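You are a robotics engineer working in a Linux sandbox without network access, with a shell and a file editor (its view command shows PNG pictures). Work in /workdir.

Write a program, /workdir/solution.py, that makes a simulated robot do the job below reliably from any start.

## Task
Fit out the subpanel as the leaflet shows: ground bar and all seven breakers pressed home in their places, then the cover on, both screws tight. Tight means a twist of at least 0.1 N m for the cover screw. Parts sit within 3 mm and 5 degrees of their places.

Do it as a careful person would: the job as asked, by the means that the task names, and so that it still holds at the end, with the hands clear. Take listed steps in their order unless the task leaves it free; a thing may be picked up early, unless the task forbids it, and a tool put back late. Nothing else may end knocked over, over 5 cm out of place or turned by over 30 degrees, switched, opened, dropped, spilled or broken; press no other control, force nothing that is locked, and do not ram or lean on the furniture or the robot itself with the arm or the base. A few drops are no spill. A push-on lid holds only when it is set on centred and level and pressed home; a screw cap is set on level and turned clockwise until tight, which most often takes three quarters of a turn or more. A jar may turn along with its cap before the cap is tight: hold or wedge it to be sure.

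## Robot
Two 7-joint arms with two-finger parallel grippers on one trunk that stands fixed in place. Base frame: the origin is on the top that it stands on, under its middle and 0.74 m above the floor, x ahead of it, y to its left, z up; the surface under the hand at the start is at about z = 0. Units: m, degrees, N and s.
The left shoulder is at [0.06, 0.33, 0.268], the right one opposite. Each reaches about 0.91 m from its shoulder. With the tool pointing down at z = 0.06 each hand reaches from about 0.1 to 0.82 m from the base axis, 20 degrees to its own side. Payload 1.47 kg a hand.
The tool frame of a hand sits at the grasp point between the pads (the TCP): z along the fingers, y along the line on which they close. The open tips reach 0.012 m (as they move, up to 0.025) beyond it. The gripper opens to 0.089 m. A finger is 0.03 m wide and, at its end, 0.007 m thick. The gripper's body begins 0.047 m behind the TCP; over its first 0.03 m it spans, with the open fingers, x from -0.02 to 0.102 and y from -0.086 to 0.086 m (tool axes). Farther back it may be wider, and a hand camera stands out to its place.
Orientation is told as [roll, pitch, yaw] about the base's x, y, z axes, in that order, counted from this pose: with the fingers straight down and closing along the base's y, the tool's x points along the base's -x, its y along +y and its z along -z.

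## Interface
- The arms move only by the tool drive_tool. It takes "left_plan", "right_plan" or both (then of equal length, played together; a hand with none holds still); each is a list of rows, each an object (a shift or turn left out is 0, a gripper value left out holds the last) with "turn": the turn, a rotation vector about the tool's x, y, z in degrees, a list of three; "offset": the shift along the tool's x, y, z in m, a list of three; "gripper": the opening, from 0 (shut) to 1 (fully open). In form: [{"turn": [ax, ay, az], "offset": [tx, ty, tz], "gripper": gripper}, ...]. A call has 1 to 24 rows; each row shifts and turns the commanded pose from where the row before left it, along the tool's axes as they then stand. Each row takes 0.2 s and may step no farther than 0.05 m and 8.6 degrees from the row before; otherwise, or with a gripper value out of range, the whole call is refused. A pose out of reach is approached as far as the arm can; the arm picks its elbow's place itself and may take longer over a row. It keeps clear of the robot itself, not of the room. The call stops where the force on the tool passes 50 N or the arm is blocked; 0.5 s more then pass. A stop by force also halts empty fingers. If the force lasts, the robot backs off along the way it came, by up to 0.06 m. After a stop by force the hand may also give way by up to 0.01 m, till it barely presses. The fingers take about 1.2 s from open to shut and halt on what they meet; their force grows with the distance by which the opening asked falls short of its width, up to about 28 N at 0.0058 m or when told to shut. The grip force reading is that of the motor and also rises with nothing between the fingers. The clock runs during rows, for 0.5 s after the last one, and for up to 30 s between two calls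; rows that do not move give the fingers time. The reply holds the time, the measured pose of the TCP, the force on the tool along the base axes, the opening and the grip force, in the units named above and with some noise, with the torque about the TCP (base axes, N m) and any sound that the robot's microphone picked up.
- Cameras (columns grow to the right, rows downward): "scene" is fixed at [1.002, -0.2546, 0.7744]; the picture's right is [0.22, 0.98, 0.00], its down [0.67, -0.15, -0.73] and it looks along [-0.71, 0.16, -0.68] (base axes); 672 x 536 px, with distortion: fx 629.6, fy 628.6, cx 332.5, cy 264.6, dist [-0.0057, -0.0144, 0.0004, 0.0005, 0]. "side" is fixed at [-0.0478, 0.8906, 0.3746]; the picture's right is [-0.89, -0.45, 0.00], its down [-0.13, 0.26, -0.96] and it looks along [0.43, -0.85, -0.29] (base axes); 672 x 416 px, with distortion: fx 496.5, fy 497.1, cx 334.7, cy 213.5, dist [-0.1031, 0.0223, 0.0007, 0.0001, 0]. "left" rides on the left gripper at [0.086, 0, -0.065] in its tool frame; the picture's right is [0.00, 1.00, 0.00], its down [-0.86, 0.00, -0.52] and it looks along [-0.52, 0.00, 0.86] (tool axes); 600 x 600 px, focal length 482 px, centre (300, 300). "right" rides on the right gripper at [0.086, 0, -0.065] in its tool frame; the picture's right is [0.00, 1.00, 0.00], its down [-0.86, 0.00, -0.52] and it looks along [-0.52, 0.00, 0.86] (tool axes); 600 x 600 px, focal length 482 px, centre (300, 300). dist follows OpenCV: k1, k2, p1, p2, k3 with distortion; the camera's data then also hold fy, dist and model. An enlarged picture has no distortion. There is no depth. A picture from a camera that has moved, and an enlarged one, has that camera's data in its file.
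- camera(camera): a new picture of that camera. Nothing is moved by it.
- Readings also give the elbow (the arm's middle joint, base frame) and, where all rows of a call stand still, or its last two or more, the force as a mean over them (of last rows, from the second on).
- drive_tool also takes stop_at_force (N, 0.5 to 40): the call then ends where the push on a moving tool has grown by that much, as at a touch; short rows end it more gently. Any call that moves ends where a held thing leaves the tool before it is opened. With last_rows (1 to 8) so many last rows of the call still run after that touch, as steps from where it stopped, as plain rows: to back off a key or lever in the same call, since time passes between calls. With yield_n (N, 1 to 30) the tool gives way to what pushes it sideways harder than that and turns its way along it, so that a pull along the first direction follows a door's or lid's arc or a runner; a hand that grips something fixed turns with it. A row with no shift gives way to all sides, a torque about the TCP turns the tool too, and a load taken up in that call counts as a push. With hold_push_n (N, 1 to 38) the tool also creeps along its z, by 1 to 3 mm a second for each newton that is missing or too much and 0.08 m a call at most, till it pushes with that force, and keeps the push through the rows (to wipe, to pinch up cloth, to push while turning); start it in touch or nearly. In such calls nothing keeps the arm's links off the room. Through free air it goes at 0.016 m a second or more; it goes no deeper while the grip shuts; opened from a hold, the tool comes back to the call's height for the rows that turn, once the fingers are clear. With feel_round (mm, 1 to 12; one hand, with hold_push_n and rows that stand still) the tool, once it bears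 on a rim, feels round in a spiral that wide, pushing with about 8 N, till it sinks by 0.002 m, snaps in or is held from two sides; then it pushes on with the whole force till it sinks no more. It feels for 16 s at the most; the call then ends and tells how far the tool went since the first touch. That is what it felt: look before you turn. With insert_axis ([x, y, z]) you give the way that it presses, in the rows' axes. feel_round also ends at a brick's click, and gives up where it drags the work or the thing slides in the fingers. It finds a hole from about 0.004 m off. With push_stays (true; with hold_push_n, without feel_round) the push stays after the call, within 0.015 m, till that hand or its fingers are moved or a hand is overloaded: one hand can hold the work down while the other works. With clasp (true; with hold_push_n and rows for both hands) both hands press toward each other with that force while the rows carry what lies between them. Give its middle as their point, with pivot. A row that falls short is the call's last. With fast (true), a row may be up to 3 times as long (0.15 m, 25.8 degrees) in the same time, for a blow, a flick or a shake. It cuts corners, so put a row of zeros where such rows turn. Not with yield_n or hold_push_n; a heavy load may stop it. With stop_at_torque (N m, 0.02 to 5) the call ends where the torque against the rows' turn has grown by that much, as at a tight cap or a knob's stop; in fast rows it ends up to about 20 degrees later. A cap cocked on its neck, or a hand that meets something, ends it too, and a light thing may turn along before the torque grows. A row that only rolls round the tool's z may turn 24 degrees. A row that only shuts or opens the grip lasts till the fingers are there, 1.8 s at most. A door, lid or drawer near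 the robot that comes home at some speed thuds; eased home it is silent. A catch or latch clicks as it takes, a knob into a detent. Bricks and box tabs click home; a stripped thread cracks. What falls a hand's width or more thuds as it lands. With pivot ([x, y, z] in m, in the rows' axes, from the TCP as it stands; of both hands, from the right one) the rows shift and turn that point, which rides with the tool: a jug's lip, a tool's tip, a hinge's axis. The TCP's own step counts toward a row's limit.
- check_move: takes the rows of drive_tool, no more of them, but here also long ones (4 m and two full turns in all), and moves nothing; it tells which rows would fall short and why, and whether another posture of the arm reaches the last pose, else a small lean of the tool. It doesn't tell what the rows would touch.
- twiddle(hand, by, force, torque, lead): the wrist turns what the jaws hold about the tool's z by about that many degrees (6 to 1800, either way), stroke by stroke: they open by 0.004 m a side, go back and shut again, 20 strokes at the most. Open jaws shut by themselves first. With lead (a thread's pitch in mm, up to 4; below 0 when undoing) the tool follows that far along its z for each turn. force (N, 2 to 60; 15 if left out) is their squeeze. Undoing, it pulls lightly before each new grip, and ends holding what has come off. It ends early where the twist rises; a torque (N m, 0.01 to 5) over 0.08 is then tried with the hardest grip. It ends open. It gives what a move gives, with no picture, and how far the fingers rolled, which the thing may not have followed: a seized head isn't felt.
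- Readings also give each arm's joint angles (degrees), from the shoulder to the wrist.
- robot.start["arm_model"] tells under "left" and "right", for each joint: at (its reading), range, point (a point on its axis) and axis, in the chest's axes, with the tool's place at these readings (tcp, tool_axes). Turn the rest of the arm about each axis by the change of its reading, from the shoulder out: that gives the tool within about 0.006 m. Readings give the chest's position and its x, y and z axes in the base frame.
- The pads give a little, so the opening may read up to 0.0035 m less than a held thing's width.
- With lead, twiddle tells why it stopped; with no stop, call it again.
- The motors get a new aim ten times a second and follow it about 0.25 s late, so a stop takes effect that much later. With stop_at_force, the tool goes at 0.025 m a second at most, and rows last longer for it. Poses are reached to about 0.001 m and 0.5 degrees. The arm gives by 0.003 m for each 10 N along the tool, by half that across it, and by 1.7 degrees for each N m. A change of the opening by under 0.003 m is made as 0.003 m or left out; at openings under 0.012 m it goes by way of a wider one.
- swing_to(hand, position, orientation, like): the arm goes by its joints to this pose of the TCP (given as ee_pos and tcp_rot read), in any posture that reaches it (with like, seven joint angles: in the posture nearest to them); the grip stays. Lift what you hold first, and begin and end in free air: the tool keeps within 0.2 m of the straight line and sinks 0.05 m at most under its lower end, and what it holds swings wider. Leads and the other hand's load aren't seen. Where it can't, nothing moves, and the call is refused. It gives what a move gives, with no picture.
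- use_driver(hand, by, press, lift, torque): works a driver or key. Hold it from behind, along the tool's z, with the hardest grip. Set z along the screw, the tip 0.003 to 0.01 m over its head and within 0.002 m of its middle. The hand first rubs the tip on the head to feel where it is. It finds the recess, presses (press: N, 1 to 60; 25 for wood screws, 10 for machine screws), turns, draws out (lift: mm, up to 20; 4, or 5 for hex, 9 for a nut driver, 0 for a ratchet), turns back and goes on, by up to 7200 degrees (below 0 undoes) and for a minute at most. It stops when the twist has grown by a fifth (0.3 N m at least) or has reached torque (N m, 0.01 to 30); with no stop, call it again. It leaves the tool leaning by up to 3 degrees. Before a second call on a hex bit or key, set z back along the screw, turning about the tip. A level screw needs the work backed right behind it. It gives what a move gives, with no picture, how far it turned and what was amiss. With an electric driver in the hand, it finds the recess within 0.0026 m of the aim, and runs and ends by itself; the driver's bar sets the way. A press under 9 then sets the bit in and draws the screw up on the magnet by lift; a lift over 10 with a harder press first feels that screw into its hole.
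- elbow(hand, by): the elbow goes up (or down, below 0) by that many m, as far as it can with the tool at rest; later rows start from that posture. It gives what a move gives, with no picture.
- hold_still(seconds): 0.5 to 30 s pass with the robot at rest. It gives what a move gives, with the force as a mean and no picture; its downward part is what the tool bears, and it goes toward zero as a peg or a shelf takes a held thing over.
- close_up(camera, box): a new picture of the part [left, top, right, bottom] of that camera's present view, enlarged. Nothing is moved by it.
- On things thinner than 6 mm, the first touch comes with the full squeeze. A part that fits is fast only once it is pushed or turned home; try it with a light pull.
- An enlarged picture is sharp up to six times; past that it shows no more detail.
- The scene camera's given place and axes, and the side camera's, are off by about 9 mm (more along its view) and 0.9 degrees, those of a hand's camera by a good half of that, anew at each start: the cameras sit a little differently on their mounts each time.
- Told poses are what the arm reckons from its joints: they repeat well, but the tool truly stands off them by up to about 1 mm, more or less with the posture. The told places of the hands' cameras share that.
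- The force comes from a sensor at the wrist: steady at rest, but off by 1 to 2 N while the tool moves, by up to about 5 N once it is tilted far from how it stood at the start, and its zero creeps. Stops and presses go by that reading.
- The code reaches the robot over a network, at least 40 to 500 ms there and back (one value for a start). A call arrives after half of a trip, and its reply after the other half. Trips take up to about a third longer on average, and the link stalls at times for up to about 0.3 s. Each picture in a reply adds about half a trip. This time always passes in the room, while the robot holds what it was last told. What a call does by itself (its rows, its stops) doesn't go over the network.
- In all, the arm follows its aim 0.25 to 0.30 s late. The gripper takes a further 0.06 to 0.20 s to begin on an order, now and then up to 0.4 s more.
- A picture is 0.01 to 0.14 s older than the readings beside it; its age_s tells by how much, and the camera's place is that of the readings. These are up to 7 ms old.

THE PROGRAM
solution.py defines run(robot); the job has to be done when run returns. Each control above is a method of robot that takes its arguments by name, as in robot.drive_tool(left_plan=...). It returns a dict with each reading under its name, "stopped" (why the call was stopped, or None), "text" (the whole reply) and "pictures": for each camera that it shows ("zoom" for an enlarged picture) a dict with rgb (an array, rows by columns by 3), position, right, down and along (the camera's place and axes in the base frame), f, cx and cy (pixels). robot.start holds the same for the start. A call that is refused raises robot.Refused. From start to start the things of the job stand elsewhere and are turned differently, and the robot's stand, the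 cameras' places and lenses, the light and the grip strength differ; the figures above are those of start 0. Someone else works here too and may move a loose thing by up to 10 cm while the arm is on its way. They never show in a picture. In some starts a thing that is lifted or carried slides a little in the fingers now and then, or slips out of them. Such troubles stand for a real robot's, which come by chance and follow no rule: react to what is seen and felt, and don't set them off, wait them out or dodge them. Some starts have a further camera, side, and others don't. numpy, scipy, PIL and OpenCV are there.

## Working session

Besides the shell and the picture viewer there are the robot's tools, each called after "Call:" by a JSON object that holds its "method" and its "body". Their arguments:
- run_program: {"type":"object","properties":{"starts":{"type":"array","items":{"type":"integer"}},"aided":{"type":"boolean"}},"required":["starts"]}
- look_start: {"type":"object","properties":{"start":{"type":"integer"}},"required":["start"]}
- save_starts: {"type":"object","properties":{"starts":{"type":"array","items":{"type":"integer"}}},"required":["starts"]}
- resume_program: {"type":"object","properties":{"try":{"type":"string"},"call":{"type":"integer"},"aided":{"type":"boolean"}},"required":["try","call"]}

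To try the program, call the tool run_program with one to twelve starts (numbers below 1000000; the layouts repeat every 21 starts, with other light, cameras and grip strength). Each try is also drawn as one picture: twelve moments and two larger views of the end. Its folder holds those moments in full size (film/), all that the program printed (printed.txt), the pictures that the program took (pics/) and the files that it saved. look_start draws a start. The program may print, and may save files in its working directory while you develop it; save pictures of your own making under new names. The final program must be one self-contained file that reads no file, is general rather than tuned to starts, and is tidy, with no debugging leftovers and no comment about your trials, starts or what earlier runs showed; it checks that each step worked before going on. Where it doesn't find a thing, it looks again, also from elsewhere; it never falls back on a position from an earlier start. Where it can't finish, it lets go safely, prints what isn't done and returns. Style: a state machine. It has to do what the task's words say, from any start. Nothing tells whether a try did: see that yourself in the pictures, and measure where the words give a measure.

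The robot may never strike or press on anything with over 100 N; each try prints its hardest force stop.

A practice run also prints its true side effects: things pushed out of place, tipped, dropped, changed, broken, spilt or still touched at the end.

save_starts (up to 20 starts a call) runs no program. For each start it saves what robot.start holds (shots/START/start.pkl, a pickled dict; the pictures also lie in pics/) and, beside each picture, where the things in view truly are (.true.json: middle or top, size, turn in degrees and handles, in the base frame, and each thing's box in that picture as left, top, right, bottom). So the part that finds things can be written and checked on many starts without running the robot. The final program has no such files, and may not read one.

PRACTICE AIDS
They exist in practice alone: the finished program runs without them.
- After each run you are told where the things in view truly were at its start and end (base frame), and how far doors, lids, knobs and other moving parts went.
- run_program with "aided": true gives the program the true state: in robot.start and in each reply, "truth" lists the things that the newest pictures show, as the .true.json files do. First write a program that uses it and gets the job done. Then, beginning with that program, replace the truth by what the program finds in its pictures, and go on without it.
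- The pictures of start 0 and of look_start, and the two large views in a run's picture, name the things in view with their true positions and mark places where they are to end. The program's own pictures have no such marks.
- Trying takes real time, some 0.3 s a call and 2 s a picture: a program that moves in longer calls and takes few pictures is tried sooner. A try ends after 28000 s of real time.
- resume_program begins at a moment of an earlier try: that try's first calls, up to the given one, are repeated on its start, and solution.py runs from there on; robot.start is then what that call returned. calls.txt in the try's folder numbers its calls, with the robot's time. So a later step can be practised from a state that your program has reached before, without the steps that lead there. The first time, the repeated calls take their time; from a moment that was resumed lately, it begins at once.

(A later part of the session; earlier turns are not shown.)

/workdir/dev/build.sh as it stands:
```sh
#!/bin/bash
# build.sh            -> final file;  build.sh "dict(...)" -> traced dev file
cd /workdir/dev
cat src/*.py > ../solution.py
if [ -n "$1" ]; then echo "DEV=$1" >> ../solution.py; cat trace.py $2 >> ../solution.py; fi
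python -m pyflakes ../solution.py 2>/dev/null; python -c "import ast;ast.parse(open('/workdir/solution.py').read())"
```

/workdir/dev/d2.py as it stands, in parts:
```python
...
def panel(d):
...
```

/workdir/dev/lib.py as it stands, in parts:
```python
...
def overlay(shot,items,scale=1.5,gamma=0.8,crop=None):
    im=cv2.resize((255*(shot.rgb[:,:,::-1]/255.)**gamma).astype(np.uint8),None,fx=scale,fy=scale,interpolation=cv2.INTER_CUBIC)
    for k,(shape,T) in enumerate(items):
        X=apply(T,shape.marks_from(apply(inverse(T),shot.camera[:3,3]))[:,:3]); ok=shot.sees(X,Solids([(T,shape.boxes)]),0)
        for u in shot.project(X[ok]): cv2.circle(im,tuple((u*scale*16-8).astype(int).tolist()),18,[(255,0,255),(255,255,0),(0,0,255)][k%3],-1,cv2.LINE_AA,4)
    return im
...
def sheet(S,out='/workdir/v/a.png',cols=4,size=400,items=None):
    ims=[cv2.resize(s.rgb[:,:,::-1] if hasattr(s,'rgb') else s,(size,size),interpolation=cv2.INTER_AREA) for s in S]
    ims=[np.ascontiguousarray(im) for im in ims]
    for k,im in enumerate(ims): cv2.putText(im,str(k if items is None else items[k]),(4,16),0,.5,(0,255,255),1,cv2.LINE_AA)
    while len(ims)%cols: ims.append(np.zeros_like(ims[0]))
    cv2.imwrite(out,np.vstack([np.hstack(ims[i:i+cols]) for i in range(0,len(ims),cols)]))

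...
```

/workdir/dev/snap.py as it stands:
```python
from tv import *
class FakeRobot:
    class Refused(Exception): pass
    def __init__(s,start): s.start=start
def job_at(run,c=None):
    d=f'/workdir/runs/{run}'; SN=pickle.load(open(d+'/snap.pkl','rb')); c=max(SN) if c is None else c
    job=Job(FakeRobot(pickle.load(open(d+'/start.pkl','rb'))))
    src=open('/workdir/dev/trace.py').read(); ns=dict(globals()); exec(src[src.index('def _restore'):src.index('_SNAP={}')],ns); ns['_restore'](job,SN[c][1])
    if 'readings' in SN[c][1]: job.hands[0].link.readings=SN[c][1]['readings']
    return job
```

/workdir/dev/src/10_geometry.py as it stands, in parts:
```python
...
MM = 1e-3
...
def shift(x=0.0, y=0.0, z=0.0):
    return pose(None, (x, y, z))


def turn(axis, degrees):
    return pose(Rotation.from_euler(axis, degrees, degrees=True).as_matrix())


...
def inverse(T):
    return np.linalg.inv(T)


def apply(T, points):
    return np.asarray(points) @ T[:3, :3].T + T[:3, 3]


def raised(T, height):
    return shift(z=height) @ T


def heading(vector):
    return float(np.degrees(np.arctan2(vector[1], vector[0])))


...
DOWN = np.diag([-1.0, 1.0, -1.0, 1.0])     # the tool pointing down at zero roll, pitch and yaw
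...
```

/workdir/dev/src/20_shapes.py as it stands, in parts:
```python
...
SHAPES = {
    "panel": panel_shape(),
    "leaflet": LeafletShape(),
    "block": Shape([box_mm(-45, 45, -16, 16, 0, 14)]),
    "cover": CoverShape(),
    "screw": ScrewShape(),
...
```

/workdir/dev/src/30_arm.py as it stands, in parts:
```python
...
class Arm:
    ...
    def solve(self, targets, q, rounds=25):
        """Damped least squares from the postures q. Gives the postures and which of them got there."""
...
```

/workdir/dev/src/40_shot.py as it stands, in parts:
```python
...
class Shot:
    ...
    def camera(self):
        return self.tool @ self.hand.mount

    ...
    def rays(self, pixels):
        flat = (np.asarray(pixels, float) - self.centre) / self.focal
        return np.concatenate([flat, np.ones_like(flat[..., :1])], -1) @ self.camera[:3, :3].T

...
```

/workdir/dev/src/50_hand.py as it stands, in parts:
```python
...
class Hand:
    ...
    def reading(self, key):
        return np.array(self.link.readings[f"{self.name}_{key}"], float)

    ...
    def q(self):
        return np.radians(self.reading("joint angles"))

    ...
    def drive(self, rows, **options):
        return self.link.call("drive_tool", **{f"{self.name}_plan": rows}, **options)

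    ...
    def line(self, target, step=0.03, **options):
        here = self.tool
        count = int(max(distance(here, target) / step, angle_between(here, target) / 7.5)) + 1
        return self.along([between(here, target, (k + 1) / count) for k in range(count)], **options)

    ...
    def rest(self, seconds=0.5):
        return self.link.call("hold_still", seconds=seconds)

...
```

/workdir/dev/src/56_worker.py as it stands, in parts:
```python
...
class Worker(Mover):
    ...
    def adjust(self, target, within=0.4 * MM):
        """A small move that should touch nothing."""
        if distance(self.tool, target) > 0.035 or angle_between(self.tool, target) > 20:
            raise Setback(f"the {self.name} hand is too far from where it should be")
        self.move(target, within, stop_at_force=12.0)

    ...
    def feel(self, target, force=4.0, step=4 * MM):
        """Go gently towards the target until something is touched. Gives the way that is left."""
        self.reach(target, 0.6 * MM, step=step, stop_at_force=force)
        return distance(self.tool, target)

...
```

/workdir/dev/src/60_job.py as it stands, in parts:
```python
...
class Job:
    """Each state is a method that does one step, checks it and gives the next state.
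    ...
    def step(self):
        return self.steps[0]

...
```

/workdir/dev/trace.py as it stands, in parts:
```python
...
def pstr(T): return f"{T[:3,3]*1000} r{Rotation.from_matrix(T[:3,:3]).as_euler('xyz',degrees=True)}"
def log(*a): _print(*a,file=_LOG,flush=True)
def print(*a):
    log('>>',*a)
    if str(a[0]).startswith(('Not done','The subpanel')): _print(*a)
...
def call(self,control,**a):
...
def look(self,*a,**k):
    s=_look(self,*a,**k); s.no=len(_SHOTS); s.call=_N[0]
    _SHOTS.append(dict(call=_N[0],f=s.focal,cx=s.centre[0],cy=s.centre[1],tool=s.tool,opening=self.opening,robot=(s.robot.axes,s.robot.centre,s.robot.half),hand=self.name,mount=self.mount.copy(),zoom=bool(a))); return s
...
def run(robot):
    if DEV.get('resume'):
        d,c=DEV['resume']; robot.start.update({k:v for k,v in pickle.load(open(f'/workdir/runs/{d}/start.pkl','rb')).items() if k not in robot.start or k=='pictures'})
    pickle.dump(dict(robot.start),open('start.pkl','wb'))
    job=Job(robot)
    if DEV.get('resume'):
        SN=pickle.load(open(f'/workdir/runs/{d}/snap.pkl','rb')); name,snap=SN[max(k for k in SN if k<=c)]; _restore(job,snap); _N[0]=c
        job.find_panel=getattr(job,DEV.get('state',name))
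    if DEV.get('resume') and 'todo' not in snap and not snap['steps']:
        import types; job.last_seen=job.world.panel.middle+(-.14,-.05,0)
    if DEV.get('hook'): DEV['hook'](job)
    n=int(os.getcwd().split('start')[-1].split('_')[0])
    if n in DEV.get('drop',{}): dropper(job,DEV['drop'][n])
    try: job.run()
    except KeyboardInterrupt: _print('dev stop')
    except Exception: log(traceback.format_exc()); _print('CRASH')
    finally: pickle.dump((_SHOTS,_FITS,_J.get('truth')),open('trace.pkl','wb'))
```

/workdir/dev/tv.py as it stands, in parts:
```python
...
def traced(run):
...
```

View /workdir/v/a.png

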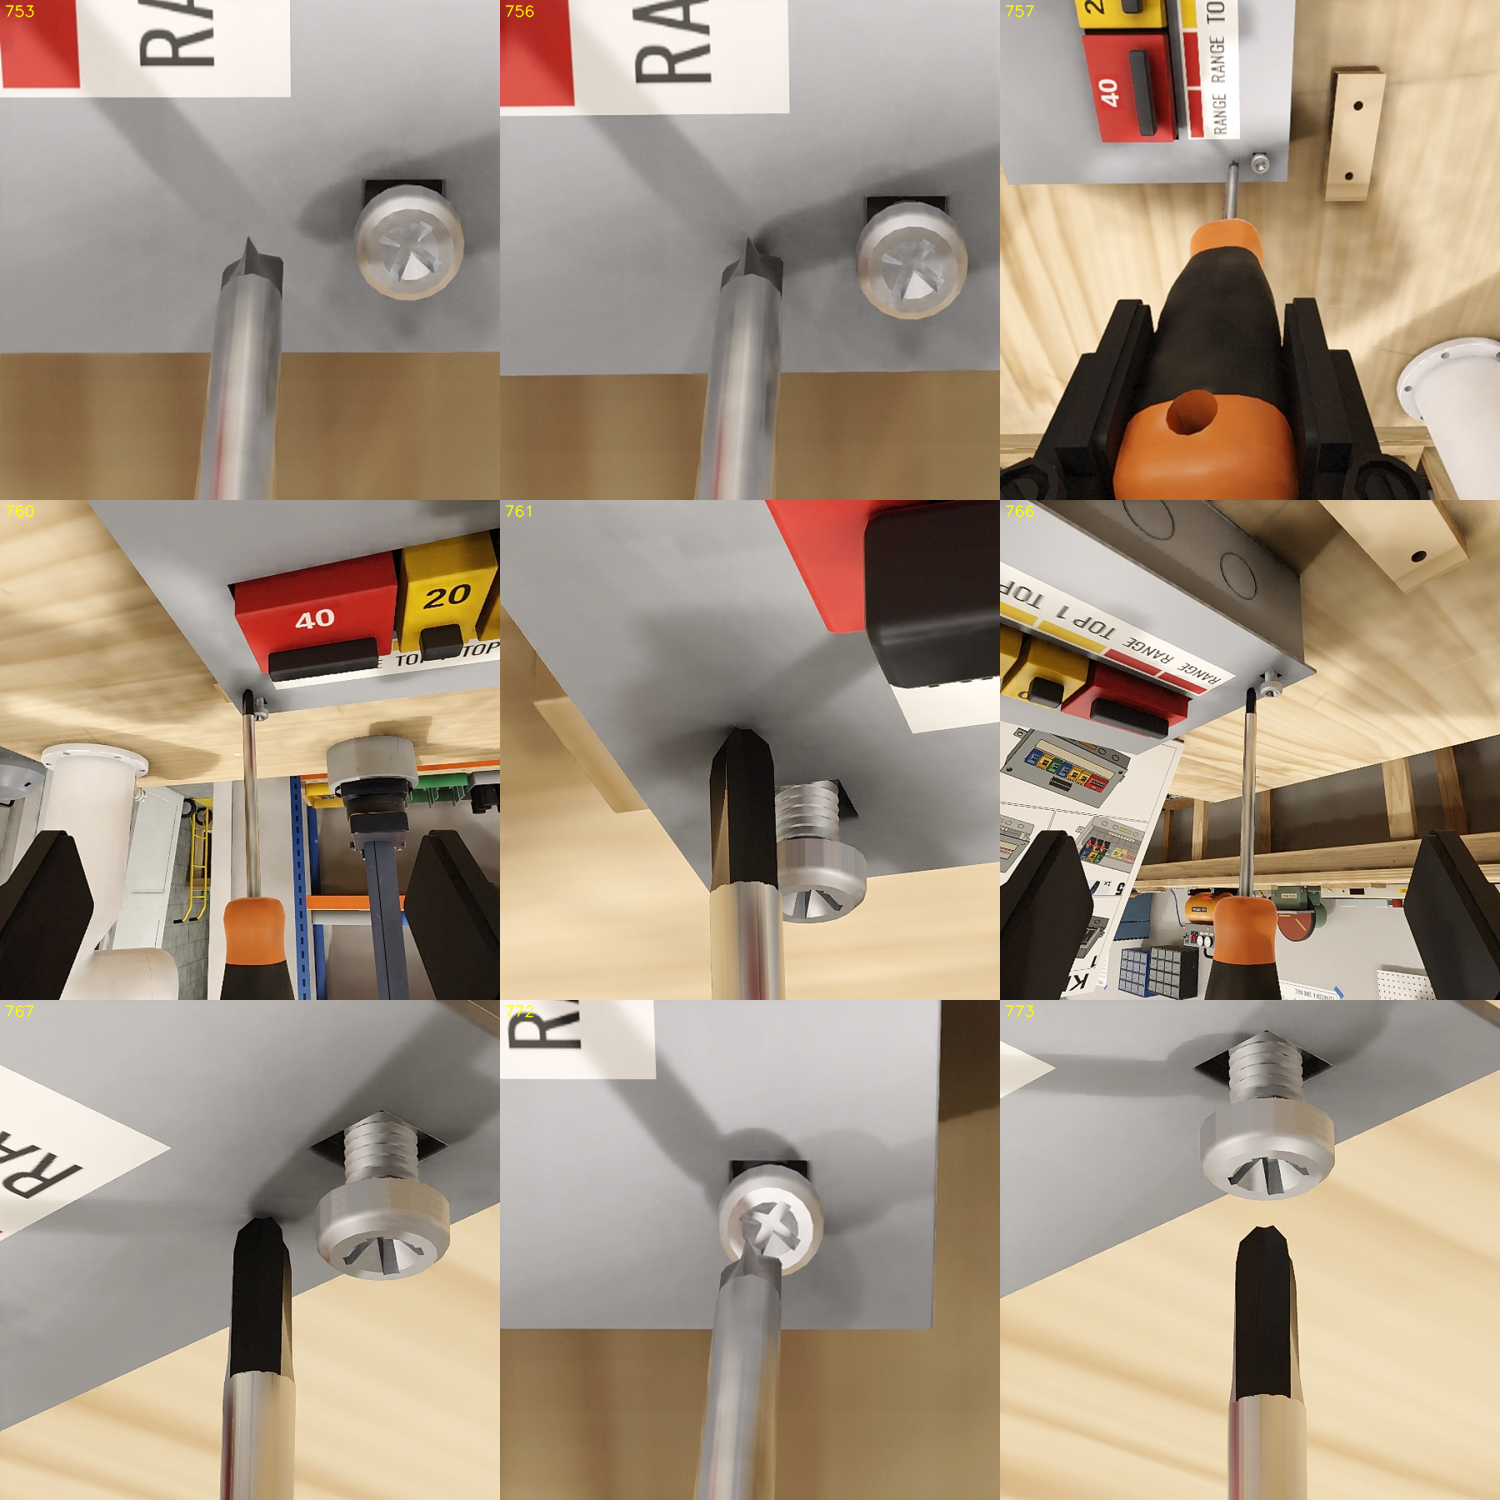

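```bash
cd /workdir/dev; cat > x1.py <<'E'
from snap import *
get,S,F=traced('035_start21'); job=job_at('034_start21',747); P=job.world.panel.T
def ray(c,u,v,col,row):
    s=get(c)[0]; px=(np.array([u,v])-[500*col,500*row])*s.size[0]/500; r=s.rays(px); return s.camera[:3,3],r/np.linalg.norm(r)
def tri(*R):
    A=sum(np.eye(3)-np.outer(r,r) for e,r in R); b=sum((np.eye(3)-np.outer(r,r))@e for e,r in R); p=np.linalg.solve(A,b)
    return p,[round(np.linalg.norm(np.cross(p-e,r))*1000,2) for e,r in R]
tool=get(756)[0].tool
def show(n,p,res): print(n,'panel',apply(inverse(P),p)*1000,'tool',apply(inverse(tool),p)*1000,res)
show('tip',*tri(ray(761,741,729,1,1),ray(767,262,1219,0,2)))
show('tip own',*tri(ray(761,741,729,1,1),ray(767,262,1219,0,2),ray(756,751,262,1,0)))
show('dark end',*tri(ray(761,745,885,1,1),ray(767,259,1376,0,2)))
show('collar',*tri(ray(760,253,900,0,1),ray(766,1246,900,2,1)))
show('border',*tri(ray(760,256,964,0,1),ray(766,1244,963,2,1)))
show('head',*tri(ray(767,383,1255,0,2),ray(756,912,262,1,0)))
print(pstr(P),pstr(tool),get(756)[0].size,get(756)[0].focal)
G=job.hands[0].grasp.G; T=tool@inverse(G)
ims=[overlay(get(c)[0],[(SHAPES['driver'],T)],900/get(c)[0].size[0],.7) for c in (756,757,760,766)]; sheet(ims,cols=2,size=750,items=[756,757,760,766])
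E
python x1.py
```

```text
tip panel [-53.72 125.65  60.  ] tool [ -3.62   1.65 182.71] [np.float64(0.12), np.float64(0.12)]
tip own panel [-53.07 126.23  60.07] tool [ -4.2    1.01 182.63] [np.float64(0.81), np.float64(0.41), np.float64(0.98)]
dark end panel [-53.56 125.31  75.1 ] tool [ -3.35   1.55 167.61] [np.float64(0.08), np.float64(0.08)]
collar panel [-51.83 123.27 164.09] tool [-1.65  0.13 78.6 ] [np.float64(0.07), np.float64(0.07)]
border panel [-51.57 122.21 188.6 ] tool [-0.69 -0.04 54.08] [np.float64(0.1), np.float64(0.1)]
head panel [-68.63 124.26  69.67] tool [ -2.25  16.59 173.08] [np.float64(0.35), np.float64(0.35)]
[345.4  -59.75  -0.16] rpy[ 0.01 -0.04 -0.09] [294.   61.6 242.5] rpy[179.83   0.23 -90.17] [600 600] 2894.0
```

View /workdir/v/a.png

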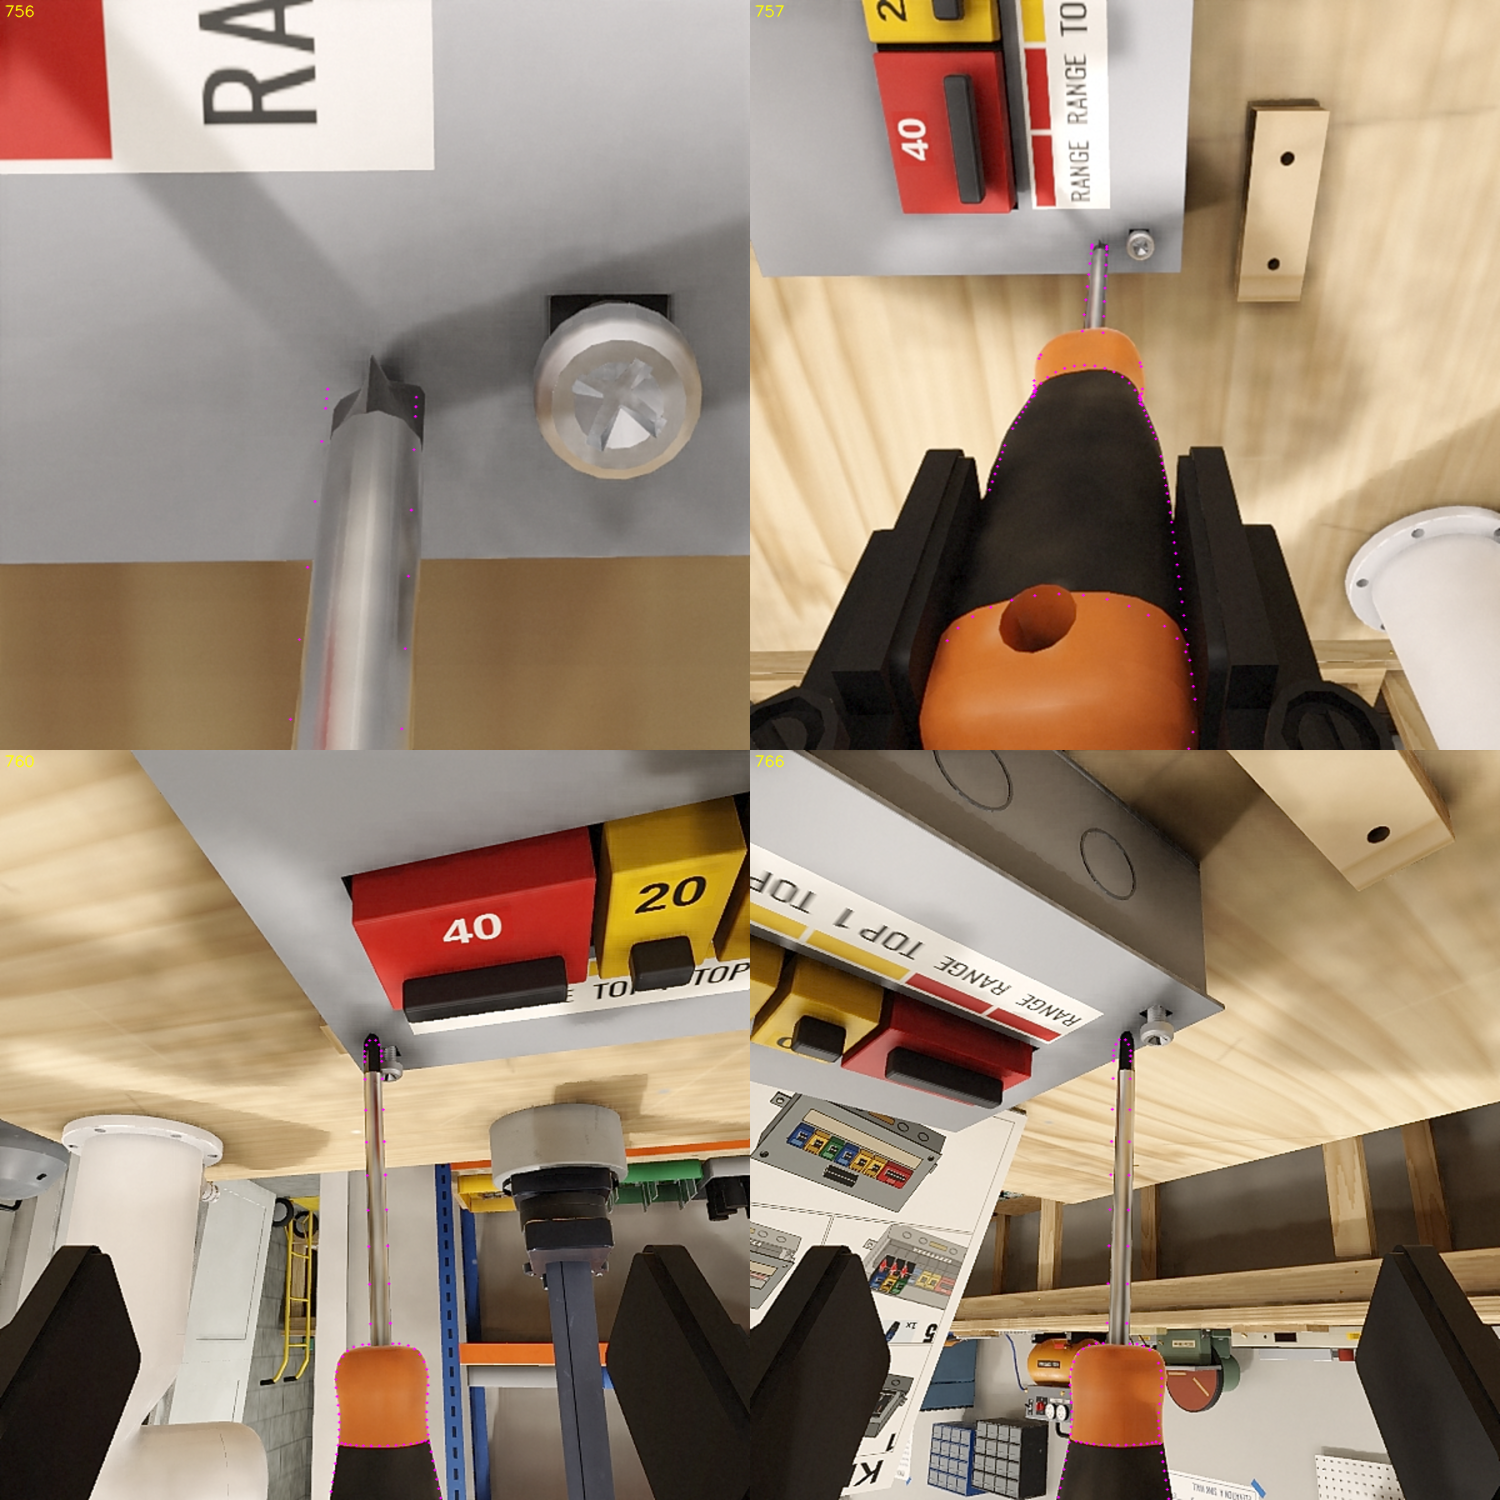

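```bash
cd /workdir/dev; tail -3 ../runs/035_start21/calls.txt; cat > exp.py <<'E'

def upright(T): return shift(*T[:3,3])@turn('z',heading(T[:3,1])-90)@DOWN
def tell(hand,tip,W,what): log('  ',what,'tool',pstr(hand.tool),'tip',apply(inverse(W.panel.T)@hand.tool,tip)*1000,'F',hand.reading('wrist_force'),hand.reading('torque').tolist(),'t',hand.link.readings['time_s'],'q7',hand.reading('joint angles')[6])
def state_x(self):
    hand=self.seating.hand; P=hand.partner; W=self.world
    head=apply(W.panel.T@self.step.seat,(0,0,0)); tip=np.array([-3.8,1.3,182.7])*MM
    U=upright(hand.tool); U[:3,3]=0
    def at(p): return shift(*np.array(p)-apply(U,tip))@U
    hand.adjust(at(head+(0,0,.011))); tell(hand,tip,W,'over'); place=apply(hand.tool,tip)
    hand.look(place,.04); P.look(place,.04)
    for by in (60,360,720):
        r=hand.link.call('use_driver',hand=hand.name,by=by,press=10,lift=4,torque=.25); tell(hand,tip,W,'after')
        hand.look(apply(hand.tool,tip),.04); P.look(place,.04); P.look()
        if r['stopped']: break
    raise KeyboardInterrupt
Job.state_x=state_x
E
./build.sh "dict(setbacks=0,resume=('034_start21',772),state='state_x',truth=('cover screw','driver'))" exp.py
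sed -i "s/max(k for k in SN if k<=c)/DEV.get('snap') or max(k for k in SN if k<=c)/" trace.py; ./build.sh "dict(setbacks=0,resume=('034_start21',772),snap=747,state='state_x',truth=('cover screw','driver'))" exp.py
cat > xs.py <<'E'
"""xs.py run [cols size]: sheet of all traced pictures"""
from tv import *
run=glob.glob(f'/workdir/runs/{sys.argv[1]}*')[0].split('/')[-1]; get,S,F=traced(run)
cs=[int(a) for a in sys.argv[4:]] or [s['call'] for s in S]
ims=[overlay(get(c)[0],[],900/get(c)[0].size[0],.7) for c in cs]; sheet(ims,cols=int(sys.argv[2]),size=int(sys.argv[3]),items=cs)
E
```

```text
770 1328.8 s drive_tool
771 1329.0 s close_up
772 1329.2 s close_up
```

Call:
{"method": "resume_program", "body": {"try": "035_start21", "call": 772, "aided": true}}

```text
start 21: the program ran to its end; ended at 1366 s after 11 calls; force stops 0; side effects: pb driver is still touched; picture: runs/036_start21/film.png
truly, at the start (base frame, m): steel cover middle [0.38, -0.362, 0.011], turned -92.0 degrees; red double breaker middle [0.446, 0.112, 0.027], turned -174.0 degrees; yellow breaker middle [0.346, 0.17, 0.013], turned -94.0 degrees; yellow breaker middle [0.121, 0.165, 0.013], turned 101.0 degrees; blue breaker middle [0.097, -0.103, 0.013], turned 48.0 degrees; green breaker middle [0.222, 0.183, 0.013], turned -159.0 degrees; yellow breaker middle [0.221, 0.288, 0.035], turned -74.0 degrees; blue breaker middle [0.213, 0.381, 0.013], turned -139.0 degrees; ground bar middle [0.342, 0.304, 0.006], turned 69.0 degrees; cover screw middle [0.475, 0.036, 0.004], turned -5.0 degrees; cover screw middle [0.261, 0.107, 0.004], turned 39.0 degrees; subpanel leaflet middle [0.6, -0.035, 0.133], turned -91.0 degrees; subpanel screwdriver middle [0.215,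 -0.126, 0.015], turned -76.0 degrees; screw block middle [0.208, 0.068, 0.007], turned -90.0 degrees
truly, at the end (base frame, m): steel cover middle [0.345, -0.06, 0.069], turned -90.0 degrees; red double breaker middle [0.345, 0.024, 0.047], turned -90.0 degrees; yellow breaker middle [0.345, -0.018, 0.047], turned -90.0 degrees; yellow breaker middle [0.345, -0.13, 0.047], turned -90.0 degrees; blue breaker middle [0.345, -0.074, 0.047], turned -90.0 degrees; green breaker middle [0.345, -0.102, 0.047], turned -90.0 degrees; yellow breaker middle [0.345, -0.046, 0.047], turned -90.0 degrees; blue breaker middle [0.345, -0.158, 0.047], turned -90.0 degrees; cover screw middle [0.276, 0.065, 0.058], turned 95.0 degrees; cover screw middle [0.414, -0.184, 0.058], turned 164.0 degrees; subpanel screwdriver middle [0.272, 0.073, 0.162], turned 75.0 degrees; screw block middle [0.208, 0.068, 0.007], turned -90.0 degrees; subpanel leaflet middle [0.6, -0.035, 0.133], turned -91.0 degrees
dev stop
```

```bash
cd /workdir/dev; cut -c1-250 ../runs/036_start21/log.txt | grep -v "^   line"; python xs.py 036 4 420
```

```text
   over tool [278.4  61.2 257.4] r[179.7   0.2 -89.7] tip [-69.4 125.3  74.9] F [-0.8 -0.2 -0.1] [0.01, -0.11, -0.02] t 1331.0 q7 -39.3
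   [776] use_driver left {'by': 60, 'press': 10, 'lift': 4, 'torque': 0.25} ['turned: 58.0'] F [-0.7, -1.5, -1.4] z 0.2497 o 0.0335
   after tool [273.   72.2 249.7] r[-178.1   -2.6  177.1] tip [-77.3 127.3  67.3] F [-0.7 -1.5 -1.4] [-0.13, -0.22, -0.02] t 1353.1 q7 -128.3
   TRUTH [(' screw', [0.276, 0.065, 0.058], 95.0, 0), (' screw', [0.414, -0.184, 0.058], 164.0, 0), ('driver', [0.277, 0.069, 0.17], -24.0, 85)]
   [780] use_driver left {'by': 360, 'press': 10, 'lift': 4, 'torque': 0.25} ['turned: 0.0', 'stopped: the bit has found no recess'] F [-1.4, 0.1, 0.9] z 0.2417 o 0.0331
   after tool [269.1  66.6 241.7] r[-178.3   -2.1  -90.5] tip [-72.4 123.3  59.2] F [-1.4  0.1  0.9] [0.08, -0.07, -0.01] t 1365.2 q7 -44.2
   TRUTH [(' screw', [0.276, 0.065, 0.058], 95.0, 0), (' screw', [0.414, -0.184, 0.058], 164.0, 0), ('driver', [0.272, 0.073, 0.162], 75.0, 83)]
```

View /workdir/v/a.png

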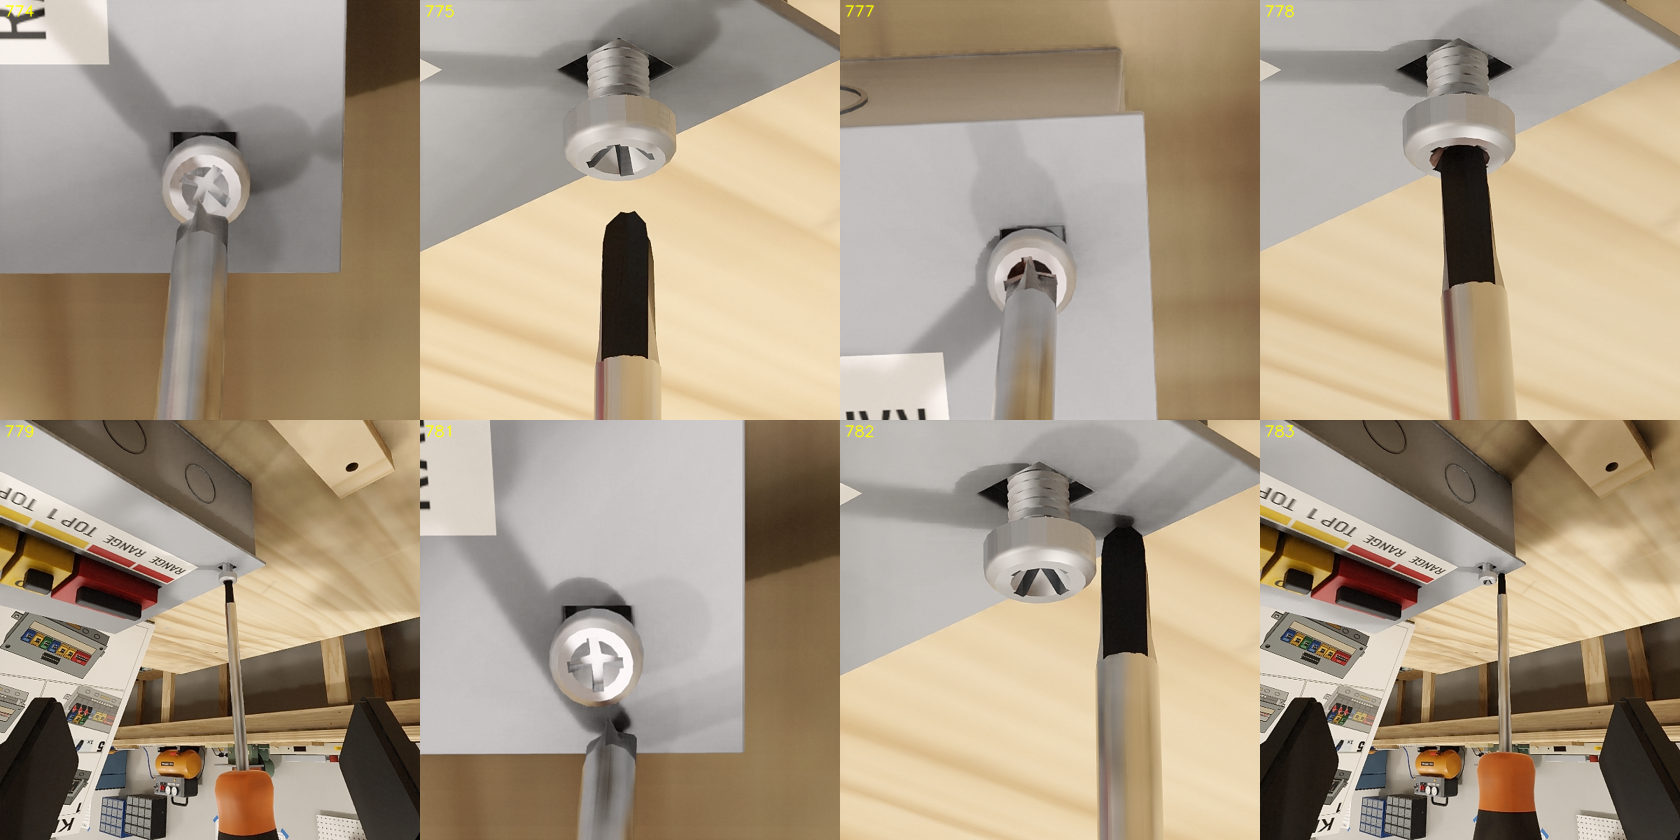

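```bash
cd /workdir/dev
cat > exp.py <<'E'

def upright(T): return shift(*T[:3,3])@turn('z',heading(T[:3,1])-90)@DOWN
def tell(hand,tip,W,what): log('  ',what,'tool',pstr(hand.tool),'tip',apply(inverse(W.panel.T)@hand.tool,tip)*1000,'F',hand.reading('wrist_force'),hand.reading('torque').tolist(),'t',hand.link.readings['time_s'],'q7',hand.reading('joint angles')[6])
def state_x(self):
    hand=self.seating.hand; P=hand.partner; W=self.world
    head=apply(W.panel.T@self.step.seat,(0,0,0)); tip=np.array([-3.8,1.3,182.7])*MM
    def at(p,yaw):
        U=turn('z',yaw)@DOWN; return shift(*np.array(p)-apply(U,tip))@U
    def yaw(): return heading(hand.tool[:3,1])-90
    def roll(deg,step,**o):
        n=int(np.ceil(abs(deg)/step))
        for k in range(0,n,24):
            r=hand.drive([{'turn':[0,0,deg/n]}]*min(24,n-k),pivot=tip.tolist(),**o)
            if r['stopped']: break
        return r
    hand.adjust(at(head+(0,0,.011),yaw())); tell(hand,tip,W,'over'); place=apply(hand.tool,tip)
    for stroke in range(12):
        z=apply(hand.tool,tip)[2]
        roll(150-np.degrees(hand.q[6]) if False else -(150-np.degrees(hand.q[6])),20); tell(hand,tip,W,'back')
        hand.adjust(at((*head[:2],z),yaw())); tell(hand,tip,W,'adjusted')
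        hand.feel(at(head+(0,0,-.006),yaw()),3.0,1*MM); tell(hand,tip,W,'in')
        low=apply(hand.tool,tip)[2]<.0635
        r=roll(300,8 if low else 16,hold_push_n=10.,stop_at_torque=.2); tell(hand,tip,W,'turned')
        if stroke in(0,3) or r['stopped']: hand.look(apply(hand.tool,tip),.04); P.look(place,.04); P.look()
        if r['stopped']: break
        hand.line(raised(hand.tool,.008)); tell(hand,tip,W,'up')
    hand.rest(.5); tell(hand,tip,W,'rest')
    raise KeyboardInterrupt
Job.state_x=state_x
E
./build.sh "dict(setbacks=0,resume=('034_start21',772),snap=747,state='state_x',truth=('cover screw','driver'))" exp.py
```

```text
(no output)
```

Call:
{"method": "resume_program", "body": {"try": "035_start21", "call": 772, "aided": true}}

```text
start 21: the program ran to its end; ended at 1459 s after 65 calls; force stops 0; side effects: pb driver is still touched; picture: runs/037_start21/film.png
truly, at the start (base frame, m): steel cover middle [0.38, -0.362, 0.011], turned -92.0 degrees; red double breaker middle [0.446, 0.112, 0.027], turned -174.0 degrees; yellow breaker middle [0.346, 0.17, 0.013], turned -94.0 degrees; yellow breaker middle [0.121, 0.165, 0.013], turned 101.0 degrees; blue breaker middle [0.097, -0.103, 0.013], turned 48.0 degrees; green breaker middle [0.222, 0.183, 0.013], turned -159.0 degrees; yellow breaker middle [0.221, 0.288, 0.035], turned -74.0 degrees; blue breaker middle [0.213, 0.381, 0.013], turned -139.0 degrees; ground bar middle [0.342, 0.304, 0.006], turned 69.0 degrees; cover screw middle [0.475, 0.036, 0.004], turned -5.0 degrees; cover screw middle [0.261, 0.107, 0.004], turned 39.0 degrees; subpanel leaflet middle [0.6, -0.035, 0.133], turned -91.0 degrees; subpanel screwdriver middle [0.215, -0.126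, 0.015], turned -76.0 degrees; screw block middle [0.208, 0.068, 0.007], turned -90.0 degrees
truly, at the end (base frame, m): steel cover middle [0.345, -0.06, 0.069], turned -90.0 degrees; red double breaker middle [0.345, 0.024, 0.047], turned -90.0 degrees; yellow breaker middle [0.345, -0.018, 0.047], turned -90.0 degrees; yellow breaker middle [0.345, -0.13, 0.047], turned -90.0 degrees; blue breaker middle [0.345, -0.074, 0.047], turned -90.0 degrees; green breaker middle [0.345, -0.102, 0.047], turned -90.0 degrees; yellow breaker middle [0.345, -0.046, 0.047], turned -90.0 degrees; blue breaker middle [0.345, -0.158, 0.047], turned -90.0 degrees; cover screw middle [0.276, 0.065, 0.052], turned 127.0 degrees; cover screw middle [0.414, -0.184, 0.058], turned 164.0 degrees; subpanel screwdriver middle [0.275, 0.064, 0.163], turned -151.0 degrees; screw block middle [0.208, 0.068, 0.007], turned -90.0 degrees; subpanel leaflet middle [0.6, -0.035, 0.133], turned -91.0 degrees
dev stop
```

```bash
cd /workdir/dev; cut -c1-200 ../runs/037_start21/log.txt | grep -v "^   line\|^   feel" | sed 's/the commanded pose.*F /F /; s/pivot.: [^]]*\]//'; python xs.py 037 3 480
```

```text
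   over tool [278.4  61.2 257.5] r[179.8   0.2 -89.7] tip [-69.1 125.3  75. ] F [-0.7 -0.2  0. ] [0.01, -0.09, -0.02] t 1331.1 q7 -39.3
   back tool [274.3  68.4 257.8] r[-179.9    0.    99.4] tip [-69.6 124.5  75.3] F [-0.8 -0.2 -0.1] [0.02, -0.1, -0.03] t 1333.9 q7 134.6
   adjusted tool [274.8  67.6 258.2] r[180.    0.   99.4] tip [-68.8 123.7  75.7] F [-1.  -0.4 -0.2] [0.04, -0.13, -0.02] t 1335.7 q7 134.7
   [777] drive_tool left {'stop_at_force': 3.0} ["stopped in row 11 (left hand): the force on the tool changed by as much as was asked; the commanded pose now lies on the row's line, as far along as t
   in tool [275.   68.3 250. ] r[-180.    -0.3   99.4] tip [-68.8 125.4  67.5] F [-0.8 -0.4  0.5] [0.03, -0.12, -0.02] t 1338.5 q7 134.8
   turned tool [273.9  63.6 248.4] r[179.7  -0.3 159.6] tip [-68.2 124.4  65.9] F [-0.7  1.1  9.3] [0.32, 0.04, -0.02] t 1343.1 q7 -143.5
   TRUTH [(' screw', [0.276, 0.065, 0.057], -104.0, 0), (' screw', [0.414, -0.184, 0.058], 164.0, 0), ('driver', [0.278, 0.063, 0.169], -8.0, 86)]
   up tool [271.7  65.  250.7] r[180.    0.2 159.5] tip [-69.2 124.3  68.2] F [-0.9 -0.2  0. ] [0.0, -0.12, -0.03] t 1344.8 q7 -143.2
   back tool [275.3  67.7 250.6] r[-179.9   -0.1   92.8] tip [-69.1 123.9  68.1] F [-0.7 -0.2 -0.1] [0.02, -0.09, -0.02] t 1348.5 q7 126.7
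   adjusted tool [275.4  69.4 251.7] r[179.9   0.1  92.9] tip [-68.3 125.   69.2] F [-0.9 -0.5 -0.1] [0.06, -0.11, -0.03] t 1350.4 q7 126.5
   [786] drive_tool left {'stop_at_force': 3.0} ["stopped in row 5 (left hand): the force on the tool changed by as much as was asked; the commanded pose now lies on the row's line, as far along as th
   in tool [275.3  68.5 249.5] r[180.    0.3  92.9] tip [-68.7 123.5  67. ] F [-1.2 -0.6  0.4] [-0.04, -0.06, -0.04] t 1352.2 q7 126.5
   turned tool [273.3  65.4 247.5] r[180.    0.2 152.8] tip [-67.7 124.2  65. ] F [-1.6  1.6  9. ] [0.23, 0.05, -0.01] t 1356.7 q7 -150.6
   up tool [272.6  66.7 250.2] r[-179.8    0.2  152.9] tip [-68.7 124.9  67.7] F [-0.9 -0.3 -0.1] [0.03, -0.11, -0.03] t 1357.6 q7 -150.7
   back tool [275.2  68.6 250.3] r[180.   0.  94.] tip [-68.8 124.6  67.8] F [-1.2 -0.6  0.3] [0.06, -0.14, -0.02] t 1361.6 q7 126.0
   adjusted tool [275.4  68.6 250.4] r[179.9  -0.   93.8] tip [-68.3 124.6  67.9] F [-0.7 -0.4  0.2] [0.04, -0.09, -0.03] t 1362.5 q7 125.9
   [791] drive_tool left {'stop_at_force': 3.0} ["stopped in row 5 (left hand): the force on the tool changed by as much as was asked; the commanded pose now lies on the row's line, as far along as th
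   in tool [275.4  68.2 248.8] r[180.    0.1  93.8] tip [-68.6 123.8  66.3] F [-1.  -0.6  0.6] [0.0, -0.07, -0.02] t 1364.2 q7 125.9
   turned tool [274.5  64.9 246.7] r[180.   -0.2 153.7] tip [-67.6 124.3  64.2] F [-2.   0.7  9.5] [0.22, 0.01, -0.01] t 1368.7 q7 -151.0
   up tool [273.   65.6 249.1] r[180.   -0.1 153.7] tip [-68.8 124.9  66.6] F [-0.9 -0.6 -0.1] [0.07, -0.11, -0.02] t 1369.7 q7 -150.7
   back tool [275.6  67.9 249.9] r[179.9  -0.1  94.6] tip [-68.  124.2  67.4] F [-1.1 -0.4  0. ] [0.04, -0.13, -0.02] t 1373.8 q7 125.0
   adjusted tool [275.1  68.8 248.9] r[179.9   0.1  94.4] tip [-68.5 124.5  66.4] F [-0.9 -0.9  0.1] [-0.04, -0.19, -0.02] t 1375.6 q7 124.6
   [797] drive_tool left {'stop_at_force': 3.0} ["stopped in row 5 (left hand): the force on the tool changed by as much as was asked; the commanded pose now lies on the row's line, as far along as th
   in tool [274.6  69.2 247.7] r[179.8   0.5  94.4] tip [-68.6 123.6  65.2] F [-0.5 -1.3  0.3] [-0.02, -0.2, -0.01] t 1377.2 q7 124.3
   turned tool [273.5  65.6 245.9] r[180.   -0.1 154.4] tip [-68.3 124.9  63.4] F [-1.9  0.6  9.6] [0.28, 0.03, 0.0] t 1381.7 q7 -151.0
   TRUTH [(' screw', [0.276, 0.065, 0.055], 160.0, 0), (' screw', [0.414, -0.184, 0.058], 164.0, 0), ('driver', [0.278, 0.064, 0.166], -21.0, 86)]
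   up tool [272.   66.  248.3] r[-179.9   -0.1  154.5] tip [-70.  125.   65.8] F [-1.  -0.6 -0.1] [0.06, -0.13, -0.01] t 1383.6 q7 -150.8
   back tool [274.6  69.4 248.7] r[180.    0.2  95.5] tip [-69.2 124.8  66.2] F [-1.  -0.6  0.2] [0.07, -0.12, -0.02] t 1387.6 q7 124.3
   adjusted tool [275.1  69.4 247.8] r[-180.     0.2   95.3] tip [-68.7 124.8  65.3] F [-1.  -0.5  0.6] [0.07, -0.12, -0.02] t 1389.4 q7 124.1
   [806] drive_tool left {'stop_at_force': 3.0} ["stopped in row 5 (left hand): the force on the tool changed by as much as was asked; the commanded pose now lies on the row's line, as far along as th
   in tool [275.8  69.1 247.1] r[180.    0.2  95.4] tip [-68.  124.5  64.6] F [-0.9 -0.7  0.9] [0.08, -0.11, -0.02] t 1391.0 q7 124.1
   turned tool [272.9  64.5 245. ] r[179.7   0.2 155.4] tip [-67.7 124.4  62.5] F [-1.7  0.9  8.9] [0.3, 0.0, -0.02] t 1395.5 q7 -150.1
   up tool [271.7  64.3 247.6] r[179.8   0.2 155.4] tip [-69.  123.9  65.1] F [-1.  -0.5  0.1] [0.07, -0.12, -0.02] t 1396.4 q7 -149.9
   back tool [274.4  67.8 247.8] r[179.9  -0.1  95.2] tip [-69.2 124.1  65.3] F [-1.1 -0.8 -0.3] [0.1, -0.14, -0.03] t 1400.2 q7 123.8
   adjusted tool [276.   68.9 247. ] r[-179.7    0.3   95.2] tip [-68.8 123.8  64.5] F [-0.9 -0.8  0.2] [0.09, -0.11, -0.01] t 1402.0 q7 123.3
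   [812] drive_tool left {'stop_at_force': 3.0} ["stopped in row 5 (left hand): the force on the tool changed by as much as was asked; the commanded pose now lies on the row's line, as far along as th
   in tool [275.6  69.2 246. ] r[180.    0.4  95.2] tip [-68.2 123.9  63.5] F [-1.  -0.9  0.6] [0.09, -0.1, -0.01] t 1403.6 q7 123.3
   turned tool [273.7  64.6 244.2] r[179.9   0.  155.1] tip [-67.7 124.1  61.7] F [-1.6  0.8  9. ] [0.37, 0.0, 0.0] t 1412.6 q7 -151.1
   up tool [272.9  66.  246.9] r[180.    0.  155.1] tip [-68.7 125.2  64.4] F [-1.  -0.8  0.2] [0.1, -0.12, -0.02] t 1413.5 q7 -151.1
   back tool [275.5  68.5 246.6] r[180.   -0.1  96.6] tip [-68.4 124.8  64.1] F [-0.7 -0.6  0.3] [0.08, -0.08, -0.03] t 1417.4 q7 124.5
   adjusted tool [275.5  68.5 246.6] r[180.   -0.1  96.4] tip [-68.4 124.8  64.1] F [-0.6 -0.6  0.3] [0.08, -0.06, -0.02] t 1418.3 q7 124.3
   [818] drive_tool left {'stop_at_force': 3.0} ["stopped in row 5 (left hand): the force on the tool changed by as much as was asked; the commanded pose now lies on the row's line, as far along as th
   in tool [275.5  67.7 245.4] r[-179.9    0.1   96.4] tip [-68.6 123.4  62.9] F [-0.9 -0.4  0.7] [0.03, -0.1, -0.02] t 1420.1 q7 124.2
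   turned tool [273.8  65.  243.1] r[-179.9    0.1  156.8] tip [-67.6 123.9  60.6] F [-1.7  1.   9.5] [0.39, 0.0, -0.01] t 1429.1 q7 -149.8
   up tool [272.   65.7 246. ] r[-179.9    0.1  156.7] tip [-69.4 124.6  63.5] F [-0.7 -0.5  0.2] [0.05, -0.07, -0.02] t 1430.0 q7 -149.7
   back tool [274.6  68.4 246.2] r[179.9   0.1  96.6] tip [-68.9 124.1  63.7] F [-1.2 -0.7  0.4] [0.08, -0.14, -0.02] t 1433.7 q7 124.0
   adjusted tool [274.9  68.4 245.9] r[179.8   0.1  96.4] tip [-68.3 124.2  63.4] F [-1.2 -0.3  0.2] [0.05, -0.14, -0.02] t 1435.5 q7 123.9
   [825] drive_tool left {'stop_at_force': 3.0} ["stopped in row 5 (left hand): the force on the tool changed by as much as was asked; the commanded pose now lies on the row's line, as far along as th
   in tool [277.5  68.7 244.7] r[-179.3    0.2   96.3] tip [-68.5 123.8  62.2] F [-0.9 -0.8  0.4] [-0.05, -0.07, -0.03] t 1437.1 q7 123.4
   turned tool [275.1  64.3 242.3] r[179.9  -0.4 156.8] tip [-67.5 124.4  59.8] F [-1.7  0.7  9.5] [0.24, 0.04, -0.01] t 1446.1 q7 -150.5
   up tool [274.2  65.5 245. ] r[180.   -0.4 156.8] tip [-68.5 125.4  62.5] F [-1.  -0.4  0. ] [0.05, -0.13, -0.02] t 1447.0 q7 -150.5
   back tool [276.9  68.9 244.7] r[-179.6   -0.1   97.2] tip [-68.2 125.1  62.2] F [-1.  -0.9  0.4] [-0.03, -0.01, -0.02] t 1451.1 q7 124.1
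   adjusted tool [274.1  68.7 245. ] r[179.9   0.2  97.2] tip [-69.3 124.2  62.5] F [-0.8 -0.3  0.2] [0.03, -0.09, -0.03] t 1452.9 q7 124.2
   [832] drive_tool left {'stop_at_force': 3.0} ["stopped in row 5 (left hand): the force on the tool changed by as much as was asked; the commanded pose now lies on the row's line, as far along as th
   in tool [275.   68.5 243.5] r[-180.     0.3   97.2] tip [-68.7 123.6  61. ] F [-0.8 -0.5  0.7] [-0.03, 0.0, -0.02] t 1454.7 q7 124.1
   [833] drive_tool left {', 'hold_push_n': 10.0, 'stop_at_torque': 0.2} ['stopped in row 10 (left hand): the torque grew by the amount asked; the comma
   turned tool [280.1  66.5 242.3] r[-179.9    0.    28.3] tip [-68.3 123.5  59.8] F [-0.6 -0.3  1.1] [0.03, -0.06, -0.02] t 1457.4 q7 63.8
   TRUTH [(' screw', [0.276, 0.065, 0.052], 127.0, 0), (' screw', [0.414, -0.184, 0.058], 164.0, 0), ('driver', [0.275, 0.064, 0.163], -151.0, 85)]
   rest tool [280.1  66.4 242.3] r[-179.8    0.    28.3] tip [-68.5 123.7  59.8] F [-0.7 -0.3  0.7] [0.05, -0.08, -0.02] t 1459.4 q7 63.8
```

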